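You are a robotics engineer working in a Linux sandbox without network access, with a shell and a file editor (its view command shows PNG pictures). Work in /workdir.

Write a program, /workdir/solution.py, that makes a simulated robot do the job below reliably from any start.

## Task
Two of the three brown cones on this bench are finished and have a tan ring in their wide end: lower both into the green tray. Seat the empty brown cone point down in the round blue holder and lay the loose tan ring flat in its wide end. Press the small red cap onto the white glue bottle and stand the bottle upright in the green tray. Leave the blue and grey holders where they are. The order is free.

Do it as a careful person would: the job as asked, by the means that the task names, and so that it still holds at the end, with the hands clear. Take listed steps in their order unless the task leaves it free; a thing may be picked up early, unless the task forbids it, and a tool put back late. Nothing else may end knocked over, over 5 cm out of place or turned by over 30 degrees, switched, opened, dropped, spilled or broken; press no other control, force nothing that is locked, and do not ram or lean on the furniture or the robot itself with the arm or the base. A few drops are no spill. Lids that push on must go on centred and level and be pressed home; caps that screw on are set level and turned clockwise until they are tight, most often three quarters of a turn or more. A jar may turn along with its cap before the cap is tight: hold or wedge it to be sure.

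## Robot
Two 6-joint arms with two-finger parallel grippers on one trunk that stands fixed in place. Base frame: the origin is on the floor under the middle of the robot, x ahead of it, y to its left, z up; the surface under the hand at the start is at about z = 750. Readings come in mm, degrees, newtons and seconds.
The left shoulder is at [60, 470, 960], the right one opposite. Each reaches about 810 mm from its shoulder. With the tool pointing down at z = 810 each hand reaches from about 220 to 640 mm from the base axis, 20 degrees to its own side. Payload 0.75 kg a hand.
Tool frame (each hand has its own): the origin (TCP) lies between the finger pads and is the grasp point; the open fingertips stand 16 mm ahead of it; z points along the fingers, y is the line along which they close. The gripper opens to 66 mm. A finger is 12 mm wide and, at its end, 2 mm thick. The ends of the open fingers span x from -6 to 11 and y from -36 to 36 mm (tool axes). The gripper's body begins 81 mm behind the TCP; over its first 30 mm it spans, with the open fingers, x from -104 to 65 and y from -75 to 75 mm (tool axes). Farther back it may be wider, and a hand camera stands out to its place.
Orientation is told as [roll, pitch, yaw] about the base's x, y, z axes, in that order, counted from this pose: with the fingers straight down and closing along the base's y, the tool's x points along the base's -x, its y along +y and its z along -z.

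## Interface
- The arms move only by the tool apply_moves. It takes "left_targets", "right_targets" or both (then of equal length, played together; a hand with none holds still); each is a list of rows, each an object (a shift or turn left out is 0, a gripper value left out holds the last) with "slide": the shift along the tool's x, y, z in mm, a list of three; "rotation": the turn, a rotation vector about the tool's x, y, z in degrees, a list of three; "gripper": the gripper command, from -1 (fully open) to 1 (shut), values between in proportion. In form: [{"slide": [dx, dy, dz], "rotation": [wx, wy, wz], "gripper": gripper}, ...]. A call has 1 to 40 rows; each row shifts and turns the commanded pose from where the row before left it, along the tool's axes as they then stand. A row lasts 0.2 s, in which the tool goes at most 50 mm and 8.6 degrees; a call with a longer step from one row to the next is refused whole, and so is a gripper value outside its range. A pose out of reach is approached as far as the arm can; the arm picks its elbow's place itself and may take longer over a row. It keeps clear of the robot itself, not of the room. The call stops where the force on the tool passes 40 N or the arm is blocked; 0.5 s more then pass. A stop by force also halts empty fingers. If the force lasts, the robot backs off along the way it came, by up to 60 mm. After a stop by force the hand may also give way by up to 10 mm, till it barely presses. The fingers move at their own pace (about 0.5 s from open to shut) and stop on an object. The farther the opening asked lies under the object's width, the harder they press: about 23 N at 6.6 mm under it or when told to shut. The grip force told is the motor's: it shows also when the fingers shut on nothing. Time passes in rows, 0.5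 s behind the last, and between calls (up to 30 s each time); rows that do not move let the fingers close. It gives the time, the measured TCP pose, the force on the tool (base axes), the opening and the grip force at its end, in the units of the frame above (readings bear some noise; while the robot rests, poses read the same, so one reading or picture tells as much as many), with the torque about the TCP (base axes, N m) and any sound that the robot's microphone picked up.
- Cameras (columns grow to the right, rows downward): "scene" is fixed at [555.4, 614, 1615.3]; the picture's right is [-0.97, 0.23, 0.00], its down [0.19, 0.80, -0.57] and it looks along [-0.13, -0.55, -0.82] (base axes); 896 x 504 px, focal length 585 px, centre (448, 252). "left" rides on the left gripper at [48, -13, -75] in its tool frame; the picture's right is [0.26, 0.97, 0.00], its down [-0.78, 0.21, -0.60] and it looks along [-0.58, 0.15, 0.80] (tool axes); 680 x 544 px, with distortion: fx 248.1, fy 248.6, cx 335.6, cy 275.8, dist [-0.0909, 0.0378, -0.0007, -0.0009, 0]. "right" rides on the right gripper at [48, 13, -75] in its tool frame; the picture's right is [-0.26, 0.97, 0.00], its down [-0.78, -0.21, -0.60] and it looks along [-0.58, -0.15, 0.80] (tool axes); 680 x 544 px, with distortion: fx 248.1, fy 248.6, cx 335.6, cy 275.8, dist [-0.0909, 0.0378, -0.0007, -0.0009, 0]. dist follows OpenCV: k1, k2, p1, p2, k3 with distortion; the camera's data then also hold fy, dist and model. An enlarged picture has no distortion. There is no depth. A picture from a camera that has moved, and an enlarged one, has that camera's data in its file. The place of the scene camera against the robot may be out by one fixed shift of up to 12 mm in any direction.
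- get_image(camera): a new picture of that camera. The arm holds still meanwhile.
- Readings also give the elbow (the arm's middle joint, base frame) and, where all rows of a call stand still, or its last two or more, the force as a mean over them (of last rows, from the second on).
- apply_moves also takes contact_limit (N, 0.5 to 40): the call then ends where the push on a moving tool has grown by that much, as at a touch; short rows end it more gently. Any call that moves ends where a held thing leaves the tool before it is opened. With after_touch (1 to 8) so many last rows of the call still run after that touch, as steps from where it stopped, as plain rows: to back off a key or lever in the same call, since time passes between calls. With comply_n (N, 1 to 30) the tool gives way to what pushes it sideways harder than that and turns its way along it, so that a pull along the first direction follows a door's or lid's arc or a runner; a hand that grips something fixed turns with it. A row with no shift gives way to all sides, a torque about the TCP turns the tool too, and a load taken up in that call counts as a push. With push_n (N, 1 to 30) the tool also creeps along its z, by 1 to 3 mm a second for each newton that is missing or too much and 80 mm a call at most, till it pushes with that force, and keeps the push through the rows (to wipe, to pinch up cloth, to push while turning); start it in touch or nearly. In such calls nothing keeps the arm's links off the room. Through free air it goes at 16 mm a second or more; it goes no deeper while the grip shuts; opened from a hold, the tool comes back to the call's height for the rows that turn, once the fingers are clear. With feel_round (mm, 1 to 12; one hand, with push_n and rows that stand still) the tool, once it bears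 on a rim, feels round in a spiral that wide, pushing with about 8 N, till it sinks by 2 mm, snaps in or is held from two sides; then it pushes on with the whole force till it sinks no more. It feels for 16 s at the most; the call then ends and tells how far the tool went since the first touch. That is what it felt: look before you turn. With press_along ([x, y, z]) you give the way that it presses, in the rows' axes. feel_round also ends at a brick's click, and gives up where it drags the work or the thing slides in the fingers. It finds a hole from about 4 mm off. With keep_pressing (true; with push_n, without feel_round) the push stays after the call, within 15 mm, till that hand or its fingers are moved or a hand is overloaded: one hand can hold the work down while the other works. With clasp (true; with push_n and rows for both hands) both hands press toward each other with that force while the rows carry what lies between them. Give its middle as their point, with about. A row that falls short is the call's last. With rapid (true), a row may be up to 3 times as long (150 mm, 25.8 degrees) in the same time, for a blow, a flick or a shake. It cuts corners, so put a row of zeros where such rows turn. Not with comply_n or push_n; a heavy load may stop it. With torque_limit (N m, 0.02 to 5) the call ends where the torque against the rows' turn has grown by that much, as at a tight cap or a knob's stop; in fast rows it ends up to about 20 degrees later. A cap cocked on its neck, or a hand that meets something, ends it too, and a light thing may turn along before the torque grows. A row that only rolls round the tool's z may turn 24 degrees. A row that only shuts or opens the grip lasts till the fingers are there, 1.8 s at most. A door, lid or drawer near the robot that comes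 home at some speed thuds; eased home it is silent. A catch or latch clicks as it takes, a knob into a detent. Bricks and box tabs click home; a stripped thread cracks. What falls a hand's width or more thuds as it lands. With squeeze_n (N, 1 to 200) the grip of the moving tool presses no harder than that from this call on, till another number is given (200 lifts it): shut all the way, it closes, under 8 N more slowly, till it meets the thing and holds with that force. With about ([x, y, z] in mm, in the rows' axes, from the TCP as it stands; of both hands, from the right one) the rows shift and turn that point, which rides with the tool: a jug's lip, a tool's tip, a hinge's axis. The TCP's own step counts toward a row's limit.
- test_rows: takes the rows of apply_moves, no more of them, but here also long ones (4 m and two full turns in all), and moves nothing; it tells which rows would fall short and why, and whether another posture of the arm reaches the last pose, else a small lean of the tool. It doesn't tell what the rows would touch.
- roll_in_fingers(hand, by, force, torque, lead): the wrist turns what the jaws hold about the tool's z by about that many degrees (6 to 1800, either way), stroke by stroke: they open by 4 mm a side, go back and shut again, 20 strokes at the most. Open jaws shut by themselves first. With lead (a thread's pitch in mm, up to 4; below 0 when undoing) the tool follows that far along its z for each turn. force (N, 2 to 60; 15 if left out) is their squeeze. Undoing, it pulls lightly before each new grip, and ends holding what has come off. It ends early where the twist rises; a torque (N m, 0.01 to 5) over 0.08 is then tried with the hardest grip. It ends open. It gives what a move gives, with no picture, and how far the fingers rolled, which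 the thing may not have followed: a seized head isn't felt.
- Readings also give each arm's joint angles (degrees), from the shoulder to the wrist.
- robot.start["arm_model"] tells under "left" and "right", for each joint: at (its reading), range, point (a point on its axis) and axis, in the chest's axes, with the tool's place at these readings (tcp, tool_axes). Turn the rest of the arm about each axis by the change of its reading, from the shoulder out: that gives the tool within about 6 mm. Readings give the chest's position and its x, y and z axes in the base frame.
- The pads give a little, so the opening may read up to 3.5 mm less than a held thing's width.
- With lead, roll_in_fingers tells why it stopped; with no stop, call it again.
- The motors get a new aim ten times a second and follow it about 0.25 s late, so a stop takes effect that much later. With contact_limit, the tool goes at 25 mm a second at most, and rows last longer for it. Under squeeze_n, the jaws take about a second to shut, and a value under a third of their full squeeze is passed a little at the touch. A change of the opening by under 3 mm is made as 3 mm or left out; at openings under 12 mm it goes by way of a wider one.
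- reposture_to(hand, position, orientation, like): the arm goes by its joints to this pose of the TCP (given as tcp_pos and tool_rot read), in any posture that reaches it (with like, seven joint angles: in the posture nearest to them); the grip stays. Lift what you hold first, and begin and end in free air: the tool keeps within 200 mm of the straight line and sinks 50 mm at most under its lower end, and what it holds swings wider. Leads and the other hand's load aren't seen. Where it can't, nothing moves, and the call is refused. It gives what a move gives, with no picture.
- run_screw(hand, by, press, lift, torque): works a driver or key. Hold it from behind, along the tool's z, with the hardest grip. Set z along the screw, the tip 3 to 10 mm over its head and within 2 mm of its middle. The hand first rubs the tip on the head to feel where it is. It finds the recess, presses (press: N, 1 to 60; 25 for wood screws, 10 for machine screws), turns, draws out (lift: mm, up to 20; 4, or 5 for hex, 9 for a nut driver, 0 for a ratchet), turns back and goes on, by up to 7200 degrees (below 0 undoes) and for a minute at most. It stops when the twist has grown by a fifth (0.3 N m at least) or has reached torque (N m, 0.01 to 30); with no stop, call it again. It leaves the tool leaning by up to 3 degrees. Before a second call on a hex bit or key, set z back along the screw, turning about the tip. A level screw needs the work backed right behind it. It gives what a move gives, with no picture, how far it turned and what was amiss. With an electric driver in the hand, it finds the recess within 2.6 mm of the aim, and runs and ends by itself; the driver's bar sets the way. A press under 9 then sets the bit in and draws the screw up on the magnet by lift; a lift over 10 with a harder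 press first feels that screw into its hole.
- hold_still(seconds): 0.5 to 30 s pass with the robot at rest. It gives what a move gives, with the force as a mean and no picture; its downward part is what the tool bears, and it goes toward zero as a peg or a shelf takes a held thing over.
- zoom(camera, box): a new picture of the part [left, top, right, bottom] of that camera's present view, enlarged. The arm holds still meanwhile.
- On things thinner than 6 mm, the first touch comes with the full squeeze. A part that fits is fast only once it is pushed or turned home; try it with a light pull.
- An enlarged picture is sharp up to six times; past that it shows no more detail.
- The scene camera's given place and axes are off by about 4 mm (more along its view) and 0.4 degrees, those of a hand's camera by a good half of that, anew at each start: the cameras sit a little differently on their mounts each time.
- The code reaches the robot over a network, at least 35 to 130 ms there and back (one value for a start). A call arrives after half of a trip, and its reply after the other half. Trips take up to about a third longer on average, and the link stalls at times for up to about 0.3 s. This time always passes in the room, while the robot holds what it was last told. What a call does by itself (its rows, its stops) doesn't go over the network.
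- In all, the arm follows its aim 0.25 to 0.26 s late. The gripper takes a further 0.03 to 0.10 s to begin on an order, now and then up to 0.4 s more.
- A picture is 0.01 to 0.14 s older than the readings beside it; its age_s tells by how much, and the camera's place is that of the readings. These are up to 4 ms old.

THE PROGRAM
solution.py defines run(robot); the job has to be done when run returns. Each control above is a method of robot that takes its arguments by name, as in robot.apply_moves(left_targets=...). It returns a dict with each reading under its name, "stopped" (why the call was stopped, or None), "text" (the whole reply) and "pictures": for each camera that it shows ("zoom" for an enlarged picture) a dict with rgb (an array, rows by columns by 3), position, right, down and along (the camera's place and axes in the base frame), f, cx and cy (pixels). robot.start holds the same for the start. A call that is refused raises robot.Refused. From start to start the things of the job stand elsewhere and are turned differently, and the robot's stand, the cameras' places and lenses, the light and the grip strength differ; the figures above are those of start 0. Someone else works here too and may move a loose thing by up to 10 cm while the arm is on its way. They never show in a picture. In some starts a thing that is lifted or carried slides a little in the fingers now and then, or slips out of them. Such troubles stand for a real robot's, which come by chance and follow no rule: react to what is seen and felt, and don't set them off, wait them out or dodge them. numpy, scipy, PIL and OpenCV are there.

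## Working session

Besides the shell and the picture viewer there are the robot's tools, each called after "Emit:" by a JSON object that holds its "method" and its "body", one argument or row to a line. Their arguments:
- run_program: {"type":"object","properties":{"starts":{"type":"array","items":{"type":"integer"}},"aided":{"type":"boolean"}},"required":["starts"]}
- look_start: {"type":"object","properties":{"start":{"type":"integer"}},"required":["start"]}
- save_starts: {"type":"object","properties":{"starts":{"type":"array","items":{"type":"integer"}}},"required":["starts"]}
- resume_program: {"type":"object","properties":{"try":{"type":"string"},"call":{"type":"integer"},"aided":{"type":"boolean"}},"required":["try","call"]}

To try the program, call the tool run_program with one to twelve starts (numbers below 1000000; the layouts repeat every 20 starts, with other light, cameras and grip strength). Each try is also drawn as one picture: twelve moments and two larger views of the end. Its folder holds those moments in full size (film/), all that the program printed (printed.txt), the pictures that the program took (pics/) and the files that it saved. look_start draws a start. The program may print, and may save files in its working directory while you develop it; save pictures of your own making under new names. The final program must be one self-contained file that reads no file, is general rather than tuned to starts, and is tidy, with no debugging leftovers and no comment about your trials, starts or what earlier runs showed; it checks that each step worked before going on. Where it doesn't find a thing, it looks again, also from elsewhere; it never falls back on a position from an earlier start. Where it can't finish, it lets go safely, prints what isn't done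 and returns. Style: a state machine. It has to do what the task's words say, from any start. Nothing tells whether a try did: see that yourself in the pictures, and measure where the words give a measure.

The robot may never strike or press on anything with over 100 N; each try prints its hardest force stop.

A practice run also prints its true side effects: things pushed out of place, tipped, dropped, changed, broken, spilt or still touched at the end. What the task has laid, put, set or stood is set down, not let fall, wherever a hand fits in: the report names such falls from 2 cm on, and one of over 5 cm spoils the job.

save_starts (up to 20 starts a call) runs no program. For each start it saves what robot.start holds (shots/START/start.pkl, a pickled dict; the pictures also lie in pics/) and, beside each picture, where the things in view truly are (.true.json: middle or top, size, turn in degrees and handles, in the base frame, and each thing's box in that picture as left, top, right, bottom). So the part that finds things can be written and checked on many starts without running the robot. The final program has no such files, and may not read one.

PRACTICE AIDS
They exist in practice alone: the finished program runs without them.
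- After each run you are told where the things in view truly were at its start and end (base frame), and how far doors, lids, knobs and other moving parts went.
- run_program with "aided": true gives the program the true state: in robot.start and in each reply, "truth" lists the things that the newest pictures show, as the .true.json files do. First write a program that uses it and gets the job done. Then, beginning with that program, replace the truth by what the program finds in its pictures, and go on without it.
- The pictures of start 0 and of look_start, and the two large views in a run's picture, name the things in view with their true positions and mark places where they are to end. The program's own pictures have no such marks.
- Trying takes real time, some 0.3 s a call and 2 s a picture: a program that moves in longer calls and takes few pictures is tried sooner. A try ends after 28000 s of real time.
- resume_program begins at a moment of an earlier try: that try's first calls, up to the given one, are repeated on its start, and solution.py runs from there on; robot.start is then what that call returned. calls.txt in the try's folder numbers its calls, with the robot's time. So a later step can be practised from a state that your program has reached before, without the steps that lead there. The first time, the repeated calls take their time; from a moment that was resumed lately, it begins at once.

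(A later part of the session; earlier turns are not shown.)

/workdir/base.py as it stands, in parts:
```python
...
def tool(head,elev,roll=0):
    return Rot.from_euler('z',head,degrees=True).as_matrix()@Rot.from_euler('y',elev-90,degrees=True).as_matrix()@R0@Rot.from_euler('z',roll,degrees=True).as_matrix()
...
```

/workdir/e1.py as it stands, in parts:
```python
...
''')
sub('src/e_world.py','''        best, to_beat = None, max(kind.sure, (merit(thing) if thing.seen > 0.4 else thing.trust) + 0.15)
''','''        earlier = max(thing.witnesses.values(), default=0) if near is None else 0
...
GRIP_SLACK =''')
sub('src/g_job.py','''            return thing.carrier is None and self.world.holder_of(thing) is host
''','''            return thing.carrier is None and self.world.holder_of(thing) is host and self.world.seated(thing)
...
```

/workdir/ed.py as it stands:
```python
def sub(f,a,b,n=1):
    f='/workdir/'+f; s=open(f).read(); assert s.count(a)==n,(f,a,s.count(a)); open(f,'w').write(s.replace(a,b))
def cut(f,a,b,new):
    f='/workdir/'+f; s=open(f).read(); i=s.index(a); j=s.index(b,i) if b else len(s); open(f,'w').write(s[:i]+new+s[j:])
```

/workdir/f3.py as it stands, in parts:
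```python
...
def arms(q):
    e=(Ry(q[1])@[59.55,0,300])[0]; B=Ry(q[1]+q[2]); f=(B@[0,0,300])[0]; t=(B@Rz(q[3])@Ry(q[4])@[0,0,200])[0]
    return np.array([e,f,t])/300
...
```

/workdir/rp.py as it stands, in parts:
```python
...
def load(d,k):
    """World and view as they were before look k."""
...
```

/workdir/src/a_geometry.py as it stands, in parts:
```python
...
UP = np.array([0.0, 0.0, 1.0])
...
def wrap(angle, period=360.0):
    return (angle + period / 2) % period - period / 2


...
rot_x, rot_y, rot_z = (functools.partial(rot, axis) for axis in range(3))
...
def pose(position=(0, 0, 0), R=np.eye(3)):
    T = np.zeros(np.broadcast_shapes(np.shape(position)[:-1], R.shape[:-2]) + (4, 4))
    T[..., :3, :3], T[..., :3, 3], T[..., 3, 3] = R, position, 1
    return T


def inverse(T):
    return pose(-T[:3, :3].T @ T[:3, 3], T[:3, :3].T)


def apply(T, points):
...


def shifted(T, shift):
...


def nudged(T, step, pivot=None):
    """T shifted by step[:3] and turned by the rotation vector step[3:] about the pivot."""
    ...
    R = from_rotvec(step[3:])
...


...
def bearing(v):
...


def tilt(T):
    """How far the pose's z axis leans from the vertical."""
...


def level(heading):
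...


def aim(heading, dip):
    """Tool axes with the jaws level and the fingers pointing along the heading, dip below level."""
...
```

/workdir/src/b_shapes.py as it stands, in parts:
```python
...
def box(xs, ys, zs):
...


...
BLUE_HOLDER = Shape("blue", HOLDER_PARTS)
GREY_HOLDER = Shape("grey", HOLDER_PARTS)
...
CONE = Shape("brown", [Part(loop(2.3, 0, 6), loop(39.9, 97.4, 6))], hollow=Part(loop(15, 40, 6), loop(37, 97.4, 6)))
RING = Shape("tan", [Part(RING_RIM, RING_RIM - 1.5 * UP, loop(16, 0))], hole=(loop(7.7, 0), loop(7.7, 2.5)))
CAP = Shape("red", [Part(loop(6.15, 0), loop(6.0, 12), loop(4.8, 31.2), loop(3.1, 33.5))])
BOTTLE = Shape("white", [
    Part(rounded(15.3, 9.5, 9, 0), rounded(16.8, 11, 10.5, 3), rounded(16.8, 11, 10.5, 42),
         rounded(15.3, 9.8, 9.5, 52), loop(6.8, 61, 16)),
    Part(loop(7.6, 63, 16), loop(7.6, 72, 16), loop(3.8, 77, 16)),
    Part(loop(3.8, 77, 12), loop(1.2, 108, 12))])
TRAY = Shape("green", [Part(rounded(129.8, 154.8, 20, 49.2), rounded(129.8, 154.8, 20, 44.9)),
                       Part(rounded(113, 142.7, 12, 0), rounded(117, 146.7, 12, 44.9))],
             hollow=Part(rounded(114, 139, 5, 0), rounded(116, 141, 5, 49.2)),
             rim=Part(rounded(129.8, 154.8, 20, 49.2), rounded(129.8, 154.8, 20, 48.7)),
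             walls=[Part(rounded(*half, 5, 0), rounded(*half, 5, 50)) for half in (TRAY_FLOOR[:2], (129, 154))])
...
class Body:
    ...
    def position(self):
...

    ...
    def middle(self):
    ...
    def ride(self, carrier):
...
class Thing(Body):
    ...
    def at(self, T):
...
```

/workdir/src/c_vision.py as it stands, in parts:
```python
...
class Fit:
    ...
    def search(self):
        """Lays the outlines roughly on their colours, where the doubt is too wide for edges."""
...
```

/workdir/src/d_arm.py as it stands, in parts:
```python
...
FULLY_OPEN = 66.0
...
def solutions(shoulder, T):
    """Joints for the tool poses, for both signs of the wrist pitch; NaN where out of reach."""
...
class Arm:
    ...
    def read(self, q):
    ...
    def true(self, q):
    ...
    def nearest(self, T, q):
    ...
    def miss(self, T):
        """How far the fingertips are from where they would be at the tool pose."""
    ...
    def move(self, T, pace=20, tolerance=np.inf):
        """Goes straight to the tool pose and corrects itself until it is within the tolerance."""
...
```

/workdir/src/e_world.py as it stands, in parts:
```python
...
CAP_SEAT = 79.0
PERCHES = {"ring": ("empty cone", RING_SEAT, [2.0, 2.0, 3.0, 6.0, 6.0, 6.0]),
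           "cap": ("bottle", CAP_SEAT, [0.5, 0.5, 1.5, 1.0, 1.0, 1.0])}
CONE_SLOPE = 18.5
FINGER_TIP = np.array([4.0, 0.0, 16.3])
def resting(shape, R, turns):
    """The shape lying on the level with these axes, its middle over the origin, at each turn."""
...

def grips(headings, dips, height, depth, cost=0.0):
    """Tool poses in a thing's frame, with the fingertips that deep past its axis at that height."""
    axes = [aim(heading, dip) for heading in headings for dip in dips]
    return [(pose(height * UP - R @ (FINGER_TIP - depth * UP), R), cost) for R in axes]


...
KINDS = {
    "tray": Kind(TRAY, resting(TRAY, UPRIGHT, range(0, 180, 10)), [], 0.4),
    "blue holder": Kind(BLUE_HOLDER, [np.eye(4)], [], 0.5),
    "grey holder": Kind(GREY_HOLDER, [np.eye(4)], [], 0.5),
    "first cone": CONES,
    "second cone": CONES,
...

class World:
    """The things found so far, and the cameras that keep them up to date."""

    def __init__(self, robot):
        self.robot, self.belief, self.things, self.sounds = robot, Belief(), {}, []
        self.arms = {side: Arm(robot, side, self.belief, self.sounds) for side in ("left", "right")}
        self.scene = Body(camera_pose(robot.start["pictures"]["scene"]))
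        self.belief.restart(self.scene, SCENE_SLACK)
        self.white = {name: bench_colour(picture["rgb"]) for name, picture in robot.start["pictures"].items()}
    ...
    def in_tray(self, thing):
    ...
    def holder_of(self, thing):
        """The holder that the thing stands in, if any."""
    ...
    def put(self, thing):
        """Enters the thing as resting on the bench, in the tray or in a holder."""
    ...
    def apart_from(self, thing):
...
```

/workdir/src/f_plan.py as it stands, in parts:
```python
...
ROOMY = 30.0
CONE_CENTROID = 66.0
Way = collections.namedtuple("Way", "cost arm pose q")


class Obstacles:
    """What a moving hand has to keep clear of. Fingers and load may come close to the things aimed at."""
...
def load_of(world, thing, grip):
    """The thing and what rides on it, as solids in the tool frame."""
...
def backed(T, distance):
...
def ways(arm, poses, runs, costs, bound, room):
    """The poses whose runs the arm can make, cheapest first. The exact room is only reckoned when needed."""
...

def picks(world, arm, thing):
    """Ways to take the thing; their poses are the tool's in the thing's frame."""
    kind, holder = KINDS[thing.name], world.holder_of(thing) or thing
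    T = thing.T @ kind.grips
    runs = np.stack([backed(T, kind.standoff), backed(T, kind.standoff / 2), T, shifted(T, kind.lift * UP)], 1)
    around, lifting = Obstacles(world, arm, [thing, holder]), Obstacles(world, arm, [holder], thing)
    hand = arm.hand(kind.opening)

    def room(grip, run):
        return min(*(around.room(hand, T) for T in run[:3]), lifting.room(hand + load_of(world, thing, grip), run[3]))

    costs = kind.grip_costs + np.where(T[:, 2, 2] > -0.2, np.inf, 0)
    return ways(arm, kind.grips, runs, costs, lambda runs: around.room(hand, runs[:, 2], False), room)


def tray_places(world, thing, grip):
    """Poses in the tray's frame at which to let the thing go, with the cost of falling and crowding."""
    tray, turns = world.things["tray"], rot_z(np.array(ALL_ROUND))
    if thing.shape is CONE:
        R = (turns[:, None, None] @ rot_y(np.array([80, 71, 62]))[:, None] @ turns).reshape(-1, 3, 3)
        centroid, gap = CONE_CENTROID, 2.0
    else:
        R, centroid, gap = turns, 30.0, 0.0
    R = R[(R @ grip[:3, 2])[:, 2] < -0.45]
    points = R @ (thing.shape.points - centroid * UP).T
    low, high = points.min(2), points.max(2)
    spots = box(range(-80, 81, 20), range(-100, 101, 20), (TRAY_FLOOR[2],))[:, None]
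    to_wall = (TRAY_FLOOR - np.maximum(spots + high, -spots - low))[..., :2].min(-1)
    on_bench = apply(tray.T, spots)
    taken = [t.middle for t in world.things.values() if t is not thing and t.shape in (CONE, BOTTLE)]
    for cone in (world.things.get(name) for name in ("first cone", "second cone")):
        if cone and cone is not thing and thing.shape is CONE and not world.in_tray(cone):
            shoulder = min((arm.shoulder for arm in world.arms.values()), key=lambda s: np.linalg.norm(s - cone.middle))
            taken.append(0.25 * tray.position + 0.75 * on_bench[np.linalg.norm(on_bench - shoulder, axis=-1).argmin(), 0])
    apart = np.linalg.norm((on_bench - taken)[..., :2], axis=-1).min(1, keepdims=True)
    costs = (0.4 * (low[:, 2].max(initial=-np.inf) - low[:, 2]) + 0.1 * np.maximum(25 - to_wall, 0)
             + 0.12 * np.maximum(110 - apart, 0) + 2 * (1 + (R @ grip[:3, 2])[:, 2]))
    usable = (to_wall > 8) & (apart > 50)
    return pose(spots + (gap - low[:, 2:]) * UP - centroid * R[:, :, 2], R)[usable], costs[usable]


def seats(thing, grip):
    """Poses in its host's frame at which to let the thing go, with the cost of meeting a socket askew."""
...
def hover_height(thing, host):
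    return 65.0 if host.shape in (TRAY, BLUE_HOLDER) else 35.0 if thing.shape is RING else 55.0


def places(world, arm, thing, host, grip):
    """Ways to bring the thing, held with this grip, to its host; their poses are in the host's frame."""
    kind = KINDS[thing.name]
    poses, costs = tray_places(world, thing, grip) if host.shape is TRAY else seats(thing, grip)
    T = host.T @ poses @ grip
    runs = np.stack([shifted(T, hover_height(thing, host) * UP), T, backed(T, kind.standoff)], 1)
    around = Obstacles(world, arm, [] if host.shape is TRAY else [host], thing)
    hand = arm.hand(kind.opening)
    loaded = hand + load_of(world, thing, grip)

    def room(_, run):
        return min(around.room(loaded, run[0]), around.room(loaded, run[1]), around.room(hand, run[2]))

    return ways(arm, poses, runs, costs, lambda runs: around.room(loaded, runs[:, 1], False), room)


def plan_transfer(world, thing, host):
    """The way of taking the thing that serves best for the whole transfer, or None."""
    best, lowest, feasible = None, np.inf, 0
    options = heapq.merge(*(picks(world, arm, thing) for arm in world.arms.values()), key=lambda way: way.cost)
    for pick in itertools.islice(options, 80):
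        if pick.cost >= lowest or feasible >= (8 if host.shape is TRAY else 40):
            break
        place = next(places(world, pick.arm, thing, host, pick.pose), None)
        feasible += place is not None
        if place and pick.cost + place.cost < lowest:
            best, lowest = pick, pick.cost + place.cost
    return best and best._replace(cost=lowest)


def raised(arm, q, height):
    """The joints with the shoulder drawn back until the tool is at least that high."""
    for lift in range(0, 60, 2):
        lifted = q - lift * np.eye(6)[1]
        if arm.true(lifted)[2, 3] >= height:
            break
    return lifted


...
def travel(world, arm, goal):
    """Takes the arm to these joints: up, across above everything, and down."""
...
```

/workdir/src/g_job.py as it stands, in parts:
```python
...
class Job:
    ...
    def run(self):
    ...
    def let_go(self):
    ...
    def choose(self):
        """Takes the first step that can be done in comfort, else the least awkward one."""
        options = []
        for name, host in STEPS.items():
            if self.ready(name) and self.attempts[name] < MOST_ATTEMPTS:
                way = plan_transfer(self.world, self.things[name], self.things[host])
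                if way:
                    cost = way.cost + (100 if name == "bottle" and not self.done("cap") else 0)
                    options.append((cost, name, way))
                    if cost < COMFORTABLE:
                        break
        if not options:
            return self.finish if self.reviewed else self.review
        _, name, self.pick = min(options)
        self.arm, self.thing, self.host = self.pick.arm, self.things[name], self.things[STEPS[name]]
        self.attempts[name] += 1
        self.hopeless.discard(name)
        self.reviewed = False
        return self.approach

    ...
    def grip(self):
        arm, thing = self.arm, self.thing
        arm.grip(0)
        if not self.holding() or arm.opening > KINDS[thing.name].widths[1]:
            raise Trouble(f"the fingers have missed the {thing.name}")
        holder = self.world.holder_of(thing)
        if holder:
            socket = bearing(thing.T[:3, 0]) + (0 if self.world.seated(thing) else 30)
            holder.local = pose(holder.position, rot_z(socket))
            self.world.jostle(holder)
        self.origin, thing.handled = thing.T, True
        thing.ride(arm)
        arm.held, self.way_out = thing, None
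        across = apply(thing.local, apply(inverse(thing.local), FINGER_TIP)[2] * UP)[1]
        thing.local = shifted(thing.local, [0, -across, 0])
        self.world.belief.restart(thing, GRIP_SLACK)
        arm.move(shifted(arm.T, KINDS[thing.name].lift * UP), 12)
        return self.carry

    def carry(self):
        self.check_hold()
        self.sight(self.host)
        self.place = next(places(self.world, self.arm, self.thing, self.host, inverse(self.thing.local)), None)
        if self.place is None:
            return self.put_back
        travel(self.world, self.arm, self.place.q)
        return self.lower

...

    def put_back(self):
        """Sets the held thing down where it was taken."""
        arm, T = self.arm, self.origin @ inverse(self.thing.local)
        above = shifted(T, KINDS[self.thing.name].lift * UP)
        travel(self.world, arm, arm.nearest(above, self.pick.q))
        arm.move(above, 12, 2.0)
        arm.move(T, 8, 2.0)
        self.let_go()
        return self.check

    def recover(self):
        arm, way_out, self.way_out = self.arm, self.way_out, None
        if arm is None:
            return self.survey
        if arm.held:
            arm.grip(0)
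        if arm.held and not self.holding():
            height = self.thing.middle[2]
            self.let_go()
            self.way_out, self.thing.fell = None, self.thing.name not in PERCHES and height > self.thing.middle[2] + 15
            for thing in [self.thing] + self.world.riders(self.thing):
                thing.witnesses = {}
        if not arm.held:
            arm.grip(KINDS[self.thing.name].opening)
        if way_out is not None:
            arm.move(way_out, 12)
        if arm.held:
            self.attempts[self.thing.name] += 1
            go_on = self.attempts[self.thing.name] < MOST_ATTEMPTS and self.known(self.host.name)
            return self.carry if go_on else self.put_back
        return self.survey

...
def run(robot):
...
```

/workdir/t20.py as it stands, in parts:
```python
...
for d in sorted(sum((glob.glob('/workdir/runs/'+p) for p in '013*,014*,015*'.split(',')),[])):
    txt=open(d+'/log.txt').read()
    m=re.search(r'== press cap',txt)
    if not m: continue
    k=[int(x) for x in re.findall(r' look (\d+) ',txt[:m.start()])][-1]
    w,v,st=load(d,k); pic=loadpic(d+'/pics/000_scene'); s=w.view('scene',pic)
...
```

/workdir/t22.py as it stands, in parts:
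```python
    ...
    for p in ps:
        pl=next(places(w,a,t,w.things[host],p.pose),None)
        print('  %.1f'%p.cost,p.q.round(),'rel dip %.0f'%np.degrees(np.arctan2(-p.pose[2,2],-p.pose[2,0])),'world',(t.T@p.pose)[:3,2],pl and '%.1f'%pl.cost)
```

```bash
cd /workdir; python t23.py runs/018_start1289 bottle | grep left | tail -8;  python t23.py runs/018_start1296 bottle | grep "rel \(15\|30\|140\|22\) .*awk [0-9]" | head; cat > t24.py <<'E'
from rp import *
import re
name=sys.argv[1]; hostn={'bottle':'tray','cap':'bottle','empty cone':'blue holder','ring':'empty cone'}.get(name,'tray')
rng=np.random.default_rng(1); res=[]; t0=time.time()
for d in sorted(glob.glob('/workdir/runs/015*'))[:int(sys.argv[2])]:
    txt=open(d+'/log.txt').read(); m=re.search('== carry '+name,txt)
    if not m: continue
    k=int(re.search(r' look (\d+) ',txt[m.start():])[1]); w,v,st=load(d,k); t=w.things[name]; host=w.things[hostn]; a0=t.middle.copy()
    for a in w.arms.values():
        a.held=None; a.q=solutions(a.shoulder,pose(a.shoulder + 265 * level(-60 * a.outward) + 90 * UP, aim(-60 * a.outward, 85)))[0]; a.T=a.true(a.q); a.opening=66
    cloud=cKDTree(np.vstack([apply(o.T,o.shape.cloud) for o in w.apart_from(t)])); edge=w.things['blue holder'].position[0]-50
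    line=''
    while len(line)<6:
        p=a0+(host.position-a0)*rng.random()+rng.normal(size=3)*35; rest=KINDS[name].fallen[rng.integers(24)]
        t.carrier=None; t.local=shifted(rest,[p[0],p[1],750]); 
        if cloud.query(apply(t.T,t.shape.cloud))[0].min()<5 or p[0]<edge+15 or w.holder_of(t): continue
        w.put(t); way=plan_transfer(w,t,host); anyp=any(next(picks(w,a,t),None) for a in w.arms.values())
        res.append((w.in_tray(t),bool(way),anyp)); line+=('T' if way else 't' if anyp else '_') if w.in_tray(t) else ('B' if way else 'b' if anyp else '.')
    print(line,end=' ',flush=True)
r=np.array(res); print('\n',name,'bench',r[~r[:,0],1:].mean(0),'tray',r[r[:,0],1:].mean(0),r[:,0].mean(),time.time()-t0)
E
(timeout 500 python t24.py bottle 10 > /tmp/o1; timeout 200 python t24.py cap 10 >> /tmp/o1) & (timeout 280 python t24.py "first cone" 8 >/tmp/o2; timeout 280 python t24.py "empty cone" 8 >>/tmp/o2); wait; cat /tmp/o1 /tmp/o2
```

```text
left rel 140 [ 0.01 -0.65 -0.76] awk 1.7 [-52.  46.  85. -64.  26.  85.] [[10, 10, 8, 30, -16, -14]] [30, 30]
left rel 150 [ 0.01 -0.51 -0.86] awk 0.6 [-54.  48.  78. -36.  32.  57.] [[10, 10, 12, 30, 5, -14]] [30, 30]
left rel 160 [ 0.   -0.35 -0.94] awk 0.9 [-56.  51.  67. -19.  44.  40.] [[11, 11, 18, 30, 24, -12]] [30, 30]
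left rel 8 [ 0.   -0.15 -0.99] awk 3.4 [ -58.   57.   54.   -9.   61. -149.] [[11, 11, 30, 30, -10, 22]] [30, 30]
left rel 15 [ 0.   -0.27 -0.96] awk 1.9 [ -57.   52.   64.  -15.   50. -144.] [[11, 11, 30, 19, -10, 14]] [30, 30]
left rel 22 [ 0.01 -0.38 -0.92] awk 0.9 [ -55.   49.   72.  -23.   40. -136.] [[11, 11, 30, 16, -10, 6]] [30, 30]
left rel 30 [ 0.01 -0.51 -0.86] awk 1.0 [ -54.   47.   79.  -38.   31. -121.] [[10, 10, 30, 12, -22, -3]] [30, 30]
left rel 45 [ 0.01 -0.71 -0.7 ] awk 1.8 [-51.  47.  89.  97. -28. 105.] [[10, 10, 29, 4, -24, -23]] [30, 30]
right rel 15 [-0.09 -0.25 -0.96] awk 2.5 [ 49.  52.  65.  -6.  74. -18.] [[12, 12, 30, 12, 1, 30]] [30, 30]
b.b.__ B.B__. BBBB.B .Bb... .B_B._ bb__.. ..bb_b .B__.b TbBb._ 
 bottle bench [0.29 0.56] tray [0.08 0.08] 0.24074074074074073 5.932149171829224
.BB... B..... BB..B. ...B.. ....BB ..._B. ...... .B..BB ...... ...... 
 cap bench [0.22 0.22] tray [0. 0.] 0.016666666666666666 4.141306400299072
___T__ TTT___ TTTTT_ _TTT__ _T_.__ ______ T_____ TTT_TT 
 first cone bench [0. 0.] tray [0.4 0.4] 0.9791666666666666 16.34794282913208
BBBBBB BBBBBB B.BB.B BBBBBB BBBBB. bBB.BB BBBBBB bBbBBB 
 empty cone bench [0.85 0.92] tray [nan nan] 0.0 3.100742816925049/workdir/t24.py:20: RuntimeWarning: Mean of empty slice.
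  r=np.array(res); print('\n',name,'bench',r[~r[:,0],1:].mean(0),'tray',r[r[:,0],1:].mean(0),r[:,0].mean(),time.time()-t0)
numpy/_core/_methods.py:136: RuntimeWarning: invalid value encountered in divide
  ret = um.true_divide(
```

```bash
cd /workdir; python - <<'E'
from ed import *
cut('src/e_world.py','def grips(headings','class World:','''def grips(headings, dips, height, depth, cost):
    """Tool poses with the fingertips that deep past a point on the z axis, each with its cost."""
    return [(pose(height * UP - aim(heading, dip) @ (FINGER_TIP - depth * UP), aim(heading, dip)), cost(heading, dip))
            for heading in headings for dip in dips]


def grips_across(twists, depth):
    """Grips on something that lies along the x axis. The closing fingers turn it by the twist."""
    return grips([end + twist for end in (0, 180) for twist in twists], range(35, 150, 10), 0, depth,
                 lambda heading, dip: 8 + abs(wrap(heading, 180)) / 8)


ALL_ROUND, SIXTH, FLATS = range(0, 360, 15), range(0, 60, 20), range(0, 360, 60)
UPRIGHT, OVER = np.eye(3), rot_x(180)
# How a kind of thing rests, as it should and after a fall, and the fit that counts as finding it.
# Then how it is taken: standing, or lying and at which height along its axis; the opening for that and
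# the widths that the fingers may close on; how far off the hand pauses and how high it lifts at first.
Kind = collections.namedtuple("Kind", "shape usual fallen sure standing lying waist opening widths standoff lift",
                              defaults=[None] * 7)
CONES = Kind(
    CONE, resting(CONE, UPRIGHT, SIXTH),
    resting(CONE, rot_y(90 - CONE_SLOPE) @ rot_z(-30), ALL_ROUND) + resting(CONE, OVER, SIXTH), 0.55,
    grips(FLATS, (14, 20, 28, 35), 57.5, 0, lambda _, dip: (dip - 22) ** 2 / 60),
    grips_across((-24, -12, 0, 12, 24), 10), 53, FULLY_OPEN, (34, 63), 75, 60)
KINDS = {
    "tray": Kind(TRAY, resting(TRAY, UPRIGHT, range(0, 180, 10)), [], 0.4),
    "blue holder": Kind(BLUE_HOLDER, [np.eye(4)], [], 0.5),
    "grey holder": Kind(GREY_HOLDER, [np.eye(4)], [], 0.5),
    "first cone": CONES,
    "second cone": CONES,
    "empty cone": CONES,
    "ring": Kind(
        RING, resting(RING, UPRIGHT, SIXTH), resting(RING, OVER, SIXTH), 0.6,
        grips(FLATS, range(50, 131, 10), 14.7, 5, lambda _, dip: abs(dip - 90) / 10),
        None, None, FULLY_OPEN, (52, 62), 55, 40),
    "cap": Kind(
        CAP, [np.eye(4)], resting(CAP, rot_y(92.4), ALL_ROUND), 0.72,
        grips(ALL_ROUND, (50, 60, 70, 80, 90, 105), 23, 8, lambda _, dip: abs(dip - 80) / 15),
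        grips_across(range(-45, 46, 15), 2.5), 19, 36, (5, 15), 60, 40),
    "bottle": Kind(
        BOTTLE, resting(BOTTLE, UPRIGHT, range(0, 180, 45)), resting(BOTTLE, rot_x(90), ALL_ROUND), 0.45,
        grips(ALL_ROUND, (30, 45, 60, 75, 90, 140), 67.5, 4, lambda _, dip: abs(dip - 60) / 15),
        grips_across(range(-45, 46, 15), 5), 70, 42, (9, 24), 75, 40),
}


''')
cut('src/f_plan.py','def picks(world','def tray_places','''def lying(thing):
    return tilt(thing.T) > 30 and KINDS[thing.name].lying is not None


def closed_on(thing, tool):
    """The tool's pose in the thing's frame once the fingers have closed and turned a lying thing square."""
    turn = wrap(bearing(tool[:3, 1]) + 90 - bearing(thing.T[:3, 2]), 180) if lying(thing) else 0
    return inverse(nudged(thing.T, turn * np.eye(6)[5], apply(tool, FINGER_TIP))) @ tool


def picks(world, arm, thing):
    """Ways to take the thing; their poses are the tool's in the thing's frame."""
    kind, holder = KINDS[thing.name], world.holder_of(thing) or thing
    frame = pose(apply(thing.T, kind.waist * UP), rot_z(bearing(thing.T[:3, 2]))) if lying(thing) else thing.T
    T, costs = map(np.array, zip(*(kind.lying if lying(thing) else kind.standing)))
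    T = frame @ T
    runs = np.stack([backed(T, kind.standoff), backed(T, kind.standoff / 2), T, shifted(T, kind.lift * UP)], 1)
    around, lifting = Obstacles(world, arm, [thing, holder]), Obstacles(world, arm, [holder], thing)
    hand = arm.hand(kind.opening)

    def room(_, run):
        load = load_of(world, thing, closed_on(thing, run[2]))
        return min(*(around.room(hand, T) for T in run[:3]), lifting.room(hand + load, run[3]))

    costs = costs + np.where(T[:, 2, 2] > -0.2, np.inf, 0)
    return ways(arm, inverse(thing.T) @ T, runs, costs, lambda runs: around.room(hand, runs[:, 2], False), room)


''')
sub('src/f_plan.py','place = next(places(world, pick.arm, thing, host, pick.pose), None)','place = next(places(world, pick.arm, thing, host, closed_on(thing, thing.T @ pick.pose)), None)')
E
sed -i 's/print(.\\n.,name,.bench./print("\\n",name,"bench"/' t24.py; cat > cov.sh <<'E'
(timeout 500 python t24.py bottle 12 > /tmp/o1 2>&1; timeout 200 python t24.py cap 12 >> /tmp/o1 2>&1) & (timeout 280 python t24.py "first cone" 8 >/tmp/o2 2>&1; timeout 280 python t24.py "empty cone" 8 >>/tmp/o2 2>&1); wait; cat /tmp/o1 /tmp/o2 | grep -v "Warn\|ret = \|r=np"
E
bash cov.sh
```

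```text
B.bb__ ..Bt_. BBBB.B bBbbb. bB_Bb_ bB__B. bbbb_b .B__bB tBBbB_ Bt.BbB ___Bbb 
 bottle bench [0.43 0.82] tray [0.   0.18] 0.25757575757575757 24.046141147613525
bBBb.b BBBBbB BBbbBb b..BBB BBBBBB bb._BB .BBBb. bBb.BB B.bb.B BBBBBB BbBBBB .B.bbB 
 cap bench [0.59 0.85] tray [0. 0.] 0.013888888888888888 14.799258470535278
_TTTTT TTT_TT _T_TTT TTTT__ _T_._T TTT___ _T____ T_TTTT 
 first cone bench [0. 0.] tray [0.62 0.62] 0.9791666666666666 49.50356340408325

 empty cone bench [0.75 0.88] tray [nan nan] 0.0 6.375407934188843
```

```bash
cd /workdir; python - <<'E'
from ed import *
cut('src/e_world.py','def grips_across','ALL_ROUND, SIXTH','''def grips_across(twists, depth, lean=1.0):
    """Grips on something that lies along the x axis, leaning over its top by no more than this sine.

    The closing fingers turn it by the twist.
    """
    return grips([end + twist for end in (0, 180) for twist in twists], range(30, 151, 10), 0, depth,
                 lambda heading, dip: 8 + abs(wrap(heading, 180)) / 8 if aim(heading, dip)[0, 2] > -lean else np.inf)


''')
sub('src/e_world.py','grips_across((-24, -12, 0, 12, 24), 10)','grips_across((-24, -12, 0, 12, 24), 10, 0.36)')
cut('src/f_plan.py','def places(world','def raised','''def set_downs(world, arm, thing, grip, poses, costs, host=None):
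    """Ways to let the held thing go at one of the poses, given in the host's frame or else in the base's."""
    kind = KINDS[thing.name]
    T = (host.T if host else np.eye(4)) @ poses @ grip
    runs = np.stack([shifted(T, hover_height(thing, host) * UP), T, backed(T, kind.standoff)], 1)
    around = Obstacles(world, arm, [host] if host and host.shape is not TRAY else [], thing)
    hand = arm.hand(kind.opening)
    loaded = hand + load_of(world, thing, grip)

    def room(_, run):
        return min(around.room(loaded, run[0]), around.room(loaded, run[1]), around.room(hand, run[2]))

    return ways(arm, poses, runs, costs, lambda runs: around.room(loaded, runs[:, 1], False), room)


def plan_place(world, arm, thing, host, grip):
    """The best way to bring the thing, held with this grip, to its host, or None."""
    poses, costs = tray_places(world, thing, grip) if host.shape is TRAY else seats(thing, grip)
    return next(set_downs(world, arm, thing, grip, poses, costs, host), None)


def plan_turn(world, arm, lay):
    """The best way to lay the held thing down near where it lay, closer and with its top towards the arm."""
    poses = np.array([nudged(lay, np.r_[shift, 0, 0, turn], apply(lay, arm.held.centre))
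                      for shift in box((0, 40), (-50, 0, 50), (0,)) for turn in ALL_ROUND])
    home = (arm.shoulder - poses[:, :3, 3]).T
    costs = np.abs(wrap(bearing(poses[:, :3, 2].T) - bearing(home))) / 6 + np.linalg.norm(home, axis=0) / 20
    return next(set_downs(world, arm, arm.held, inverse(arm.held.local), poses, costs), None)


def plan_transfer(world, thing, host):
    """The way of taking the thing that serves best for the whole transfer, or None.

    If no grip on a lying thing serves, the easiest one is given, to turn the thing with.
    """
    best, lowest, feasible = None, np.inf, 0
    options = heapq.merge(*(picks(world, arm, thing) for arm in world.arms.values()), key=lambda way: way.cost)
    for pick in itertools.islice(options, 80):
        if pick.cost >= lowest or feasible >= (8 if host.shape is TRAY else 40):
            break
        place = plan_place(world, pick.arm, thing, host, closed_on(thing, thing.T @ pick.pose))
        feasible += place is not None
        cost = pick.cost + (place.cost if place else LAST_RESORT if lying(thing) else np.inf)
        if cost < lowest:
            best, lowest = pick, cost
    return best and best._replace(cost=lowest)


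''')
sub('src/f_plan.py','''    return 65.0 if host.shape in (TRAY, BLUE_HOLDER) else 35.0 if thing.shape is RING else 55.0''','''    return 65.0 if host is None or host.shape in (TRAY, BLUE_HOLDER) else 35.0 if thing.shape is RING else 55.0''')
sub('src/f_plan.py','CONE_CENTROID = 66.0\n','CONE_CENTROID = 66.0\nLAST_RESORT = 100.0\n')
sub('src/g_job.py','''(100 if name == "bottle"''','''(2 * LAST_RESORT if name == "bottle"''')
sub('src/g_job.py','''        self.origin, thing.handled = thing.T, True
        thing.ride(arm)
        arm.held, self.way_out = thing, None
''','''        thing.local, thing.carrier = inverse(closed_on(thing, arm.T)), arm
        arm.held, self.origin, self.way_out, thing.handled = thing, thing.T, None, True
''')
sub('src/g_job.py','''next(places(self.world, self.arm, self.thing, self.host, inverse(self.thing.local)), None)''','''plan_place(self.world, self.arm, self.thing, self.host, inverse(self.thing.local))''')
cut('src/g_job.py','    def put_back(self):','    def recover(self):','''    def put_back(self):
        """Sets the held thing down where it was taken; if it lay there, then turned to be taken better."""
        arm, thing = self.arm, self.thing
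        turn = plan_turn(self.world, arm, self.origin) if lying(thing.at(self.origin)) else None
        T = (turn.pose if turn else self.origin) @ inverse(thing.local)
        above = shifted(T, KINDS[thing.name].lift * UP)
        if arm.miss(above) > 40:
            travel(self.world, arm, turn.q if turn else arm.nearest(above, self.pick.q))
        arm.move(above, 12, 2.0)
        arm.move(T, 8, 2.0)
        self.let_go()
        return self.check

''')
E
grep -n "places(" src/*.py t22.py; python - <<'E'
from ed import *
sub('t22.py',"next(places(w,a,t,w.things[host],p.pose),None)","plan_place(w,a,t,w.things[host],closed_on(t,t.T@p.pose))")
E
sed -n '/def grip(self)/,/def lower/p' src/g_job.py
```

```text
src/f_plan.py:105:def tray_places(world, thing, grip):
src/f_plan.py:164:    poses, costs = tray_places(world, thing, grip) if host.shape is TRAY else seats(thing, grip)
t22.py:8:        pl=next(places(w,a,t,w.things[host],p.pose),None)
    def grip(self):
        arm, thing = self.arm, self.thing
        arm.grip(0)
        if not self.holding() or arm.opening > KINDS[thing.name].widths[1]:
            raise Trouble(f"the fingers have missed the {thing.name}")
        holder = self.world.holder_of(thing)
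        if holder:
            socket = bearing(thing.T[:3, 0]) + (0 if self.world.seated(thing) else 30)
            holder.local = pose(holder.position, rot_z(socket))
            self.world.jostle(holder)
        thing.local, thing.carrier = inverse(closed_on(thing, arm.T)), arm
        arm.held, self.origin, self.way_out, thing.handled = thing, thing.T, None, True
        across = apply(thing.local, apply(inverse(thing.local), FINGER_TIP)[2] * UP)[1]
        thing.local = shifted(thing.local, [0, -across, 0])
        self.world.belief.restart(thing, GRIP_SLACK)
        arm.move(shifted(arm.T, KINDS[thing.name].lift * UP), 12)
        return self.carry

    def carry(self):
        self.check_hold()
        self.sight(self.host)
        self.place = plan_place(self.world, self.arm, self.thing, self.host, inverse(self.thing.local))
        if self.place is None:
            return self.put_back
        travel(self.world, self.arm, self.place.q)
        return self.lower

    def lower(self):
```

```bash
cd /workdir && wc -l src/*.py && cat build.py && cat src/a_geometry.py src/b_shapes.py
```

```text
  110 src/a_geometry.py
  246 src/b_shapes.py
  387 src/c_vision.py
  255 src/d_arm.py
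  274 src/e_world.py
  265 src/f_plan.py
  352 src/g_job.py
 1889 total
import sys,glob,ast
dev=sys.argv[1:] 
src=''.join(open(f).read() for f in sorted(glob.glob('/workdir/src/[a-y]_*.py')))
src=src.rstrip('\n')+'\n'
if dev:
    src="import os\nos.environ['OPENBLAS_NUM_THREADS']='1'\n"+src+'\n'+open('/workdir/watchdog.txt').read().replace('LIMIT',dev[0])+''.join(open(f).read() for f in dev[1:])
ast.parse(src); open('/workdir/solution.py','w').write(src); print(len(src.split('\n')),'lines')
import collections
import contextlib
import functools
import heapq
import itertools
import re

import cv2
import numpy as np
from scipy.spatial import ConvexHull, cKDTree
from scipy.spatial.transform import Rotation

# ---------------------------------------------------------------- geometry
# Lengths are in mm and angles in degrees. A pose is a 4 x 4 matrix.

BENCH_Z = 750.0
UP = np.array([0.0, 0.0, 1.0])
FINGERS_DOWN = np.diag([-1.0, 1.0, -1.0])


def unit(v):
    return v / np.maximum(np.linalg.norm(v, axis=-1, keepdims=True), 1e-12)


def wrap(angle, period=360.0):
    return (angle + period / 2) % period - period / 2


def rot(axis, angle):
    """The turn about axis 0, 1 or 2; a stack of turns for an array of angles."""
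    a, b = (axis + 1) % 3, (axis + 2) % 3
    R = np.zeros(np.shape(angle) + (3, 3))
    R[..., axis, axis] = 1
    R[..., a, a] = R[..., b, b] = np.cos(np.radians(angle))
    R[..., b, a] = np.sin(np.radians(angle))
    R[..., a, b] = -R[..., b, a]
    return R


rot_x, rot_y, rot_z = (functools.partial(rot, axis) for axis in range(3))


def from_rotvec(v):
    return cv2.Rodrigues(np.radians(np.asarray(v, float)))[0]


def to_rotvec(R):
    return Rotation.from_matrix(R).as_rotvec(degrees=True)


def pose(position=(0, 0, 0), R=np.eye(3)):
    T = np.zeros(np.broadcast_shapes(np.shape(position)[:-1], R.shape[:-2]) + (4, 4))
    T[..., :3, :3], T[..., :3, 3], T[..., 3, 3] = R, position, 1
    return T


def inverse(T):
    return pose(-T[:3, :3].T @ T[:3, 3], T[:3, :3].T)


def apply(T, points):
    return np.asarray(points, float) @ T[:3, :3].T + T[:3, 3]


def shifted(T, shift):
    return pose(T[..., :3, 3] + shift, T[..., :3, :3])


def nudged(T, step, pivot=None):
    """T shifted by step[:3] and turned by the rotation vector step[3:] about the pivot."""
    pivot = T[:3, 3] if pivot is None else pivot
    R = from_rotvec(step[3:])
    return pose(pivot + R @ (T[:3, 3] - pivot) + step[:3], R @ T[:3, :3])


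def difference(A, B):
    """The shift and rotation vector that take pose B to pose A."""
    return np.r_[A[:3, 3] - B[:3, 3], to_rotvec(A[:3, :3] @ B[:3, :3].T)]


def lever(pivot, axes=np.eye(3)):
    """Turns a small nudge about the pivot, given in these axes, into one about the base's origin."""
    return np.block([[axes, np.radians(np.cross(pivot, axes.T).T)], [np.zeros((3, 3)), axes]])


def between(A, B, mm, degrees):
    """Poses on the straight way from A (left out) to B, in steps no longer than those given."""
    d = difference(B, A)
    n = max(1, int(np.ceil(max(np.linalg.norm(d[:3]) / mm, np.linalg.norm(d[3:]) / degrees))))
    return [nudged(A, d * k / n) for k in range(1, n + 1)]


def bearing(v):
    return np.degrees(np.arctan2(v[1], v[0]))


def tilt(T):
    """How far the pose's z axis leans from the vertical."""
    return np.degrees(np.arccos(np.clip(T[2, 2], -1, 1)))


def level(heading):
    return rot_z(heading)[:, 0]


def aim(heading, dip):
    """Tool axes with the jaws level and the fingers pointing along the heading, dip below level."""
    return rot_z(heading) @ rot_y(dip - 90) @ FINGERS_DOWN


# ---------------------------------------------------------------- shapes
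# Each thing is a few convex parts, with its origin under its middle and z along its axis.


class Part:
    """A convex body."""

    def __init__(self, *loops):
        self.points = np.vstack(loops).astype(float)
        hull = ConvexHull(self.points)
        self.faces = self.points[hull.simplices]
        self.planes = np.unique(hull.equations.round(5), axis=0)
        self.centre = (self.points.max(0) + self.points.min(0)) / 2
        self.radius = np.linalg.norm(self.points - self.centre, axis=1).max()
        ends, sides = [], []
        for face, others in enumerate(hull.neighbors):
            for corner, other in enumerate(others):
                if other > face and hull.equations[face, :3] @ hull.equations[other, :3] < 1 - 1e-7:
                    ends.append(self.points[np.delete(hull.simplices[face], corner)])
                    sides.append(hull.equations[[face, other]])
        self.ends, self.sides = np.array(ends), np.array(sides)

    def outline(self, eye):
        """The edges that bound the part as seen from the eye, and their outward directions."""
        facing = self.sides[..., :3] @ eye + self.sides[..., 3] > 0
        ends = self.ends[facing[:, 0] != facing[:, 1]]
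        out = unit(np.cross(ends[:, 0] - eye, ends[:, 1] - eye))
        return ends, out * np.sign(((ends[:, 0] - self.centre) * out).sum(1))[:, None]

    def entry(self, eye, rays):
        """Where each ray from the eye enters the part, in ray lengths; infinite if it misses."""
        result = np.full(len(rays), np.inf)
        way = self.centre - eye
        near = way @ way - np.maximum(unit(rays) @ way, 0) ** 2 < self.radius ** 2
        if near.any():
            rate = rays[near] @ self.planes[:, :3].T
            rate[np.abs(rate) < 1e-9] = 1e-9
            t = -(self.planes[:, :3] @ eye + self.planes[:, 3]) / rate
            first, last = np.where(rate < 0, t, 0).max(1), np.where(rate > 0, t, np.inf).min(1)
            result[near] = np.where(first < last, first, np.inf)
        return result

    def depths(self, points):
        """A lower bound of each point's distance from the part; negative inside it."""
        return (points @ self.planes[:, :3].T + self.planes[:, 3]).max(-1)

    def gap(self, points, enough):
        """The distance to the nearest point, counted no farther than enough."""
        near = points[((points - self.centre) ** 2).sum(1) < (self.radius + enough) ** 2]
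        return self.depths(near).min(initial=enough)

    def skin(self, spacing, lids=True):
        """Points all over the surface; without lids, the level faces are left out."""
        found = []
        for face in self.faces:
            if lids or np.ptp(face[:, 2]) > 1e-6:
                n = int(np.linalg.norm(face - np.roll(face, 1, axis=0), axis=1).max() / spacing) + 1
                a, b = np.triu_indices(n + 1)
                found.append(np.c_[a, b - a, n - b] @ face / n)
        found = np.vstack(found)
        return found[np.unique((found / spacing).round(), axis=0, return_index=True)[1]]


def loop(radius, z, n=24):
    a = np.arange(n) * 2 * np.pi / n
    return np.c_[radius * np.cos(a), radius * np.sin(a), np.full(n, float(z))]


def rounded(half_x, half_y, corner, z):
    return np.array([np.array([sx * (half_x - corner), sy * (half_y - corner), z]) + corner * level(start + a)
                     for sx, sy, start in ((1, 1, 0), (-1, 1, 90), (-1, -1, 180), (1, -1, 270))
                     for a in (0, 22.5, 45, 67.5, 90)])


def bulged(corner, flat, corner_z, flat_z):
    """A hexagon whose sides bow a little."""
    corners = loop(corner, corner_z, 6)
    points = []
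    for k, t in itertools.product(range(6), (0, 0.25, 0.5, 0.75)):
        bow = (flat - corner * np.cos(np.pi / 6)) * level(60 * k + 30) + (flat_z - corner_z) * UP
        points.append((1 - t) * corners[k] + t * corners[(k + 1) % 6] + 4 * t * (1 - t) * bow)
    return np.array(points)


def box(xs, ys, zs):
    return np.array(list(itertools.product(xs, ys, zs)), float)


class Shape:
    """Convex parts of one colour; they may have a hole through them or a hollow open at the top.

    If there is a rim, it alone gives the outline; if there are walls, they alone are in the way.
    """

    def __init__(self, colour, parts, hole=(), hollow=None, rim=None, walls=None):
        self.colour, self.parts, self.hole, self.hollow, self.walls = colour, parts, hole, hollow, walls
        self.outlined = [rim] if rim else parts
        self.points = np.vstack([part.points for part in parts])
        self.corners = self.points[::1 + len(self.points) // 30]
        self.height = self.points[:, 2].max()
        self.centre = (self.points.max(0) + self.points.min(0)) / 2
        self.radius = np.linalg.norm(self.points - self.centre, axis=1).max()

    def cloud(self):
        if self.walls:
            return np.vstack([wall.skin(8, lids=False) for wall in self.walls])
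        return np.vstack([part.skin(6) for part in self.parts])

    def hides(self, eye, points, limit):
        """Which lines of sight meet the shape within limit times the way to their point."""
        hidden = np.any([part.entry(eye, points - eye) < limit for part in self.parts], axis=0)
        if self.hollow and hidden.any():
            entry = np.minimum(self.hollow.entry(eye, points - eye), 2)
            from_above = eye[2] + entry * (points[:, 2] - eye[2]) > self.height - 0.1
            hidden &= ~(from_above & (self.hollow.depths(points) < 3))
        return hidden


HOLDER_PARTS = [Part(loop(39.8, 0, 32), loop(39.8, 6, 32)), Part(loop(28.5, 6, 32), loop(27.5, 50, 32))]
RING_RIM = bulged(32.2, 29.4, 15.2, 14.7)
TRAY_FLOOR = np.array([114.0, 139.0, 4.0])

BLUE_HOLDER = Shape("blue", HOLDER_PARTS)
GREY_HOLDER = Shape("grey", HOLDER_PARTS)
HOLDERS = (BLUE_HOLDER, GREY_HOLDER)
CONE = Shape("brown", [Part(loop(2.3, 0, 6), loop(39.9, 97.4, 6))], hollow=Part(loop(15, 40, 6), loop(37, 97.4, 6)))
RING = Shape("tan", [Part(RING_RIM, RING_RIM - 1.5 * UP, loop(16, 0))], hole=(loop(7.7, 0), loop(7.7, 2.5)))
CAP = Shape("red", [Part(loop(6.15, 0), loop(6.0, 12), loop(4.8, 31.2), loop(3.1, 33.5))])
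BOTTLE = Shape("white", [
    Part(rounded(15.3, 9.5, 9, 0), rounded(16.8, 11, 10.5, 3), rounded(16.8, 11, 10.5, 42),
         rounded(15.3, 9.8, 9.5, 52), loop(6.8, 61, 16)),
    Part(loop(7.6, 63, 16), loop(7.6, 72, 16), loop(3.8, 77, 16)),
    Part(loop(3.8, 77, 12), loop(1.2, 108, 12))])
TRAY = Shape("green", [Part(rounded(129.8, 154.8, 20, 49.2), rounded(129.8, 154.8, 20, 44.9)),
                       Part(rounded(113, 142.7, 12, 0), rounded(117, 146.7, 12, 44.9))],
             hollow=Part(rounded(114, 139, 5, 0), rounded(116, 141, 5, 49.2)),
             rim=Part(rounded(129.8, 154.8, 20, 49.2), rounded(129.8, 154.8, 20, 48.7)),
             walls=[Part(rounded(*half, 5, 0), rounded(*half, 5, 50)) for half in (TRAY_FLOOR[:2], (129, 154))])

# The hand, in the tool frame. A finger is given from its pad outward.
BLADE_POINTS = np.vstack([box((-0.7, 9.0), (0, 1.6), (16.3,)),
                          [[-16.5, 4.1, -30], [21.4, 4.1, -30], [17.6, 24, -30], [-8, 24, -30]]])
KNUCKLE_POINTS = np.vstack([[[-15.5, 3, -26], [21.5, 3, -26], [20, 24, -26], [20, 42, -36]],
                            box((31,), (3, 42), (-42,)), box((-26, 35), (3, 42), (-54, -81))])
BLADES = {side: Shape("black", [Part(BLADE_POINTS * [1, side, 1])]) for side in (1, -1)}
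KNUCKLES = {side: Shape("black", [Part(KNUCKLE_POINTS * [1, side, 1])]) for side in (1, -1)}
PALM = Shape("black", [Part(box((-36, 15), (-75, 75), (-66, -125))),
                       Part(box((-106, -36), (-26, 26), (-72, -135)))])
WRIST = Shape("black", [Part(box((15, 68), (-40, 40), (-64, -111))),
                        Part(box((15, 36), (-75, 75), (-76, -125))),
                        Part(box((-35, 35), (-45, 45), (-111, -235)))])
LINK = Shape("black", [Part(box((-45, 45), (-50, 50), (-40, 340)))])
PLATFORM = Part(box((-300, 195), (-600, 600), (780, 838)))


class Body:
    """Something with an uncertain pose: on its own, or riding on a carrier."""

    centre = np.zeros(3)

    def __init__(self, local, carrier=None):
        self.local, self.carrier = local, carrier

    @property
    def T(self):
        return self.local if self.carrier is None else self.carrier.T @ self.local

    @property
    def position(self):
        return self.T[:3, 3]

    @property
    def middle(self):
        return apply(self.T, self.centre)

    def ride(self, carrier):
        self.local = self.T if carrier is None else inverse(carrier.T) @ self.T
        self.carrier = carrier

    def levers(self):
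        """How the pose moves with a correction of this body and of each of its carriers."""
        if self.carrier is None:
            return {self: lever(self.middle)}
        return {self: lever(self.middle, self.carrier.T[:3, :3]), **self.carrier.levers()}

    def correct(self, step):
        self.local = nudged(self.local, step, apply(self.local, self.centre))


class Thing(Body):
    """A shape at a pose.

    seen is the share of its outline in the last view and quality how well that fitted. witnesses
    tells, for each viewpoint, how well the pose was borne out from there.
    """

    def __init__(self, name, shape, local, carrier=None):
        super().__init__(local, carrier)
        self.name, self.shape, self.centre = name, shape, shape.centre
        self.seen, self.quality, self.witnesses = 0.0, 0.0, {}
        self.handled, self.fell, self.tan_seen = False, False, []

    @property
    def trust(self):
        """Over 0 if the pose is likely right; it takes two witnesses to reach 1."""
        return sum(min(weight, 0.9) for weight in self.witnesses.values())

    def at(self, T):
        return Thing(self.name, self.shape, T)


class Belief:
    """One covariance for the errors of all cameras, arms and things."""

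    def __init__(self):
        self.covariance = np.zeros((0, 0))
        self.spans = {}

    def restart(self, owner, slack):
        if owner not in self.spans:
            self.spans[owner] = slice(len(self.covariance), len(self.covariance) + len(slack))
            self.covariance = np.pad(self.covariance, (0, len(slack)))
        self.covariance[self.spans[owner], :] = self.covariance[:, self.spans[owner]] = 0
        self.loosen(owner, slack)

    def loosen(self, owner, slack):
        self.covariance[self.spans[owner], self.spans[owner]] += np.diag(np.square(slack) + 1e-6)

    def levers(self, body):
        matrix = np.zeros((6, len(self.covariance)))
        for owner, part in body.levers().items():
            if owner in self.spans:
                matrix[:, self.spans[owner]] = part
        return matrix

    def correct(self, step):
        for owner, span in self.spans.items():
            owner.correct(step[span])

    def doubt(self, body, other):
        """How far, in mm, the body's middle may be out as seen from the other body."""
        matrix = (np.linalg.inv(lever(body.middle)) @ (self.levers(body) - self.levers(other)))[:3]
        return np.sqrt(np.linalg.eigvalsh(matrix @ self.covariance @ matrix.T)[-1])
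```

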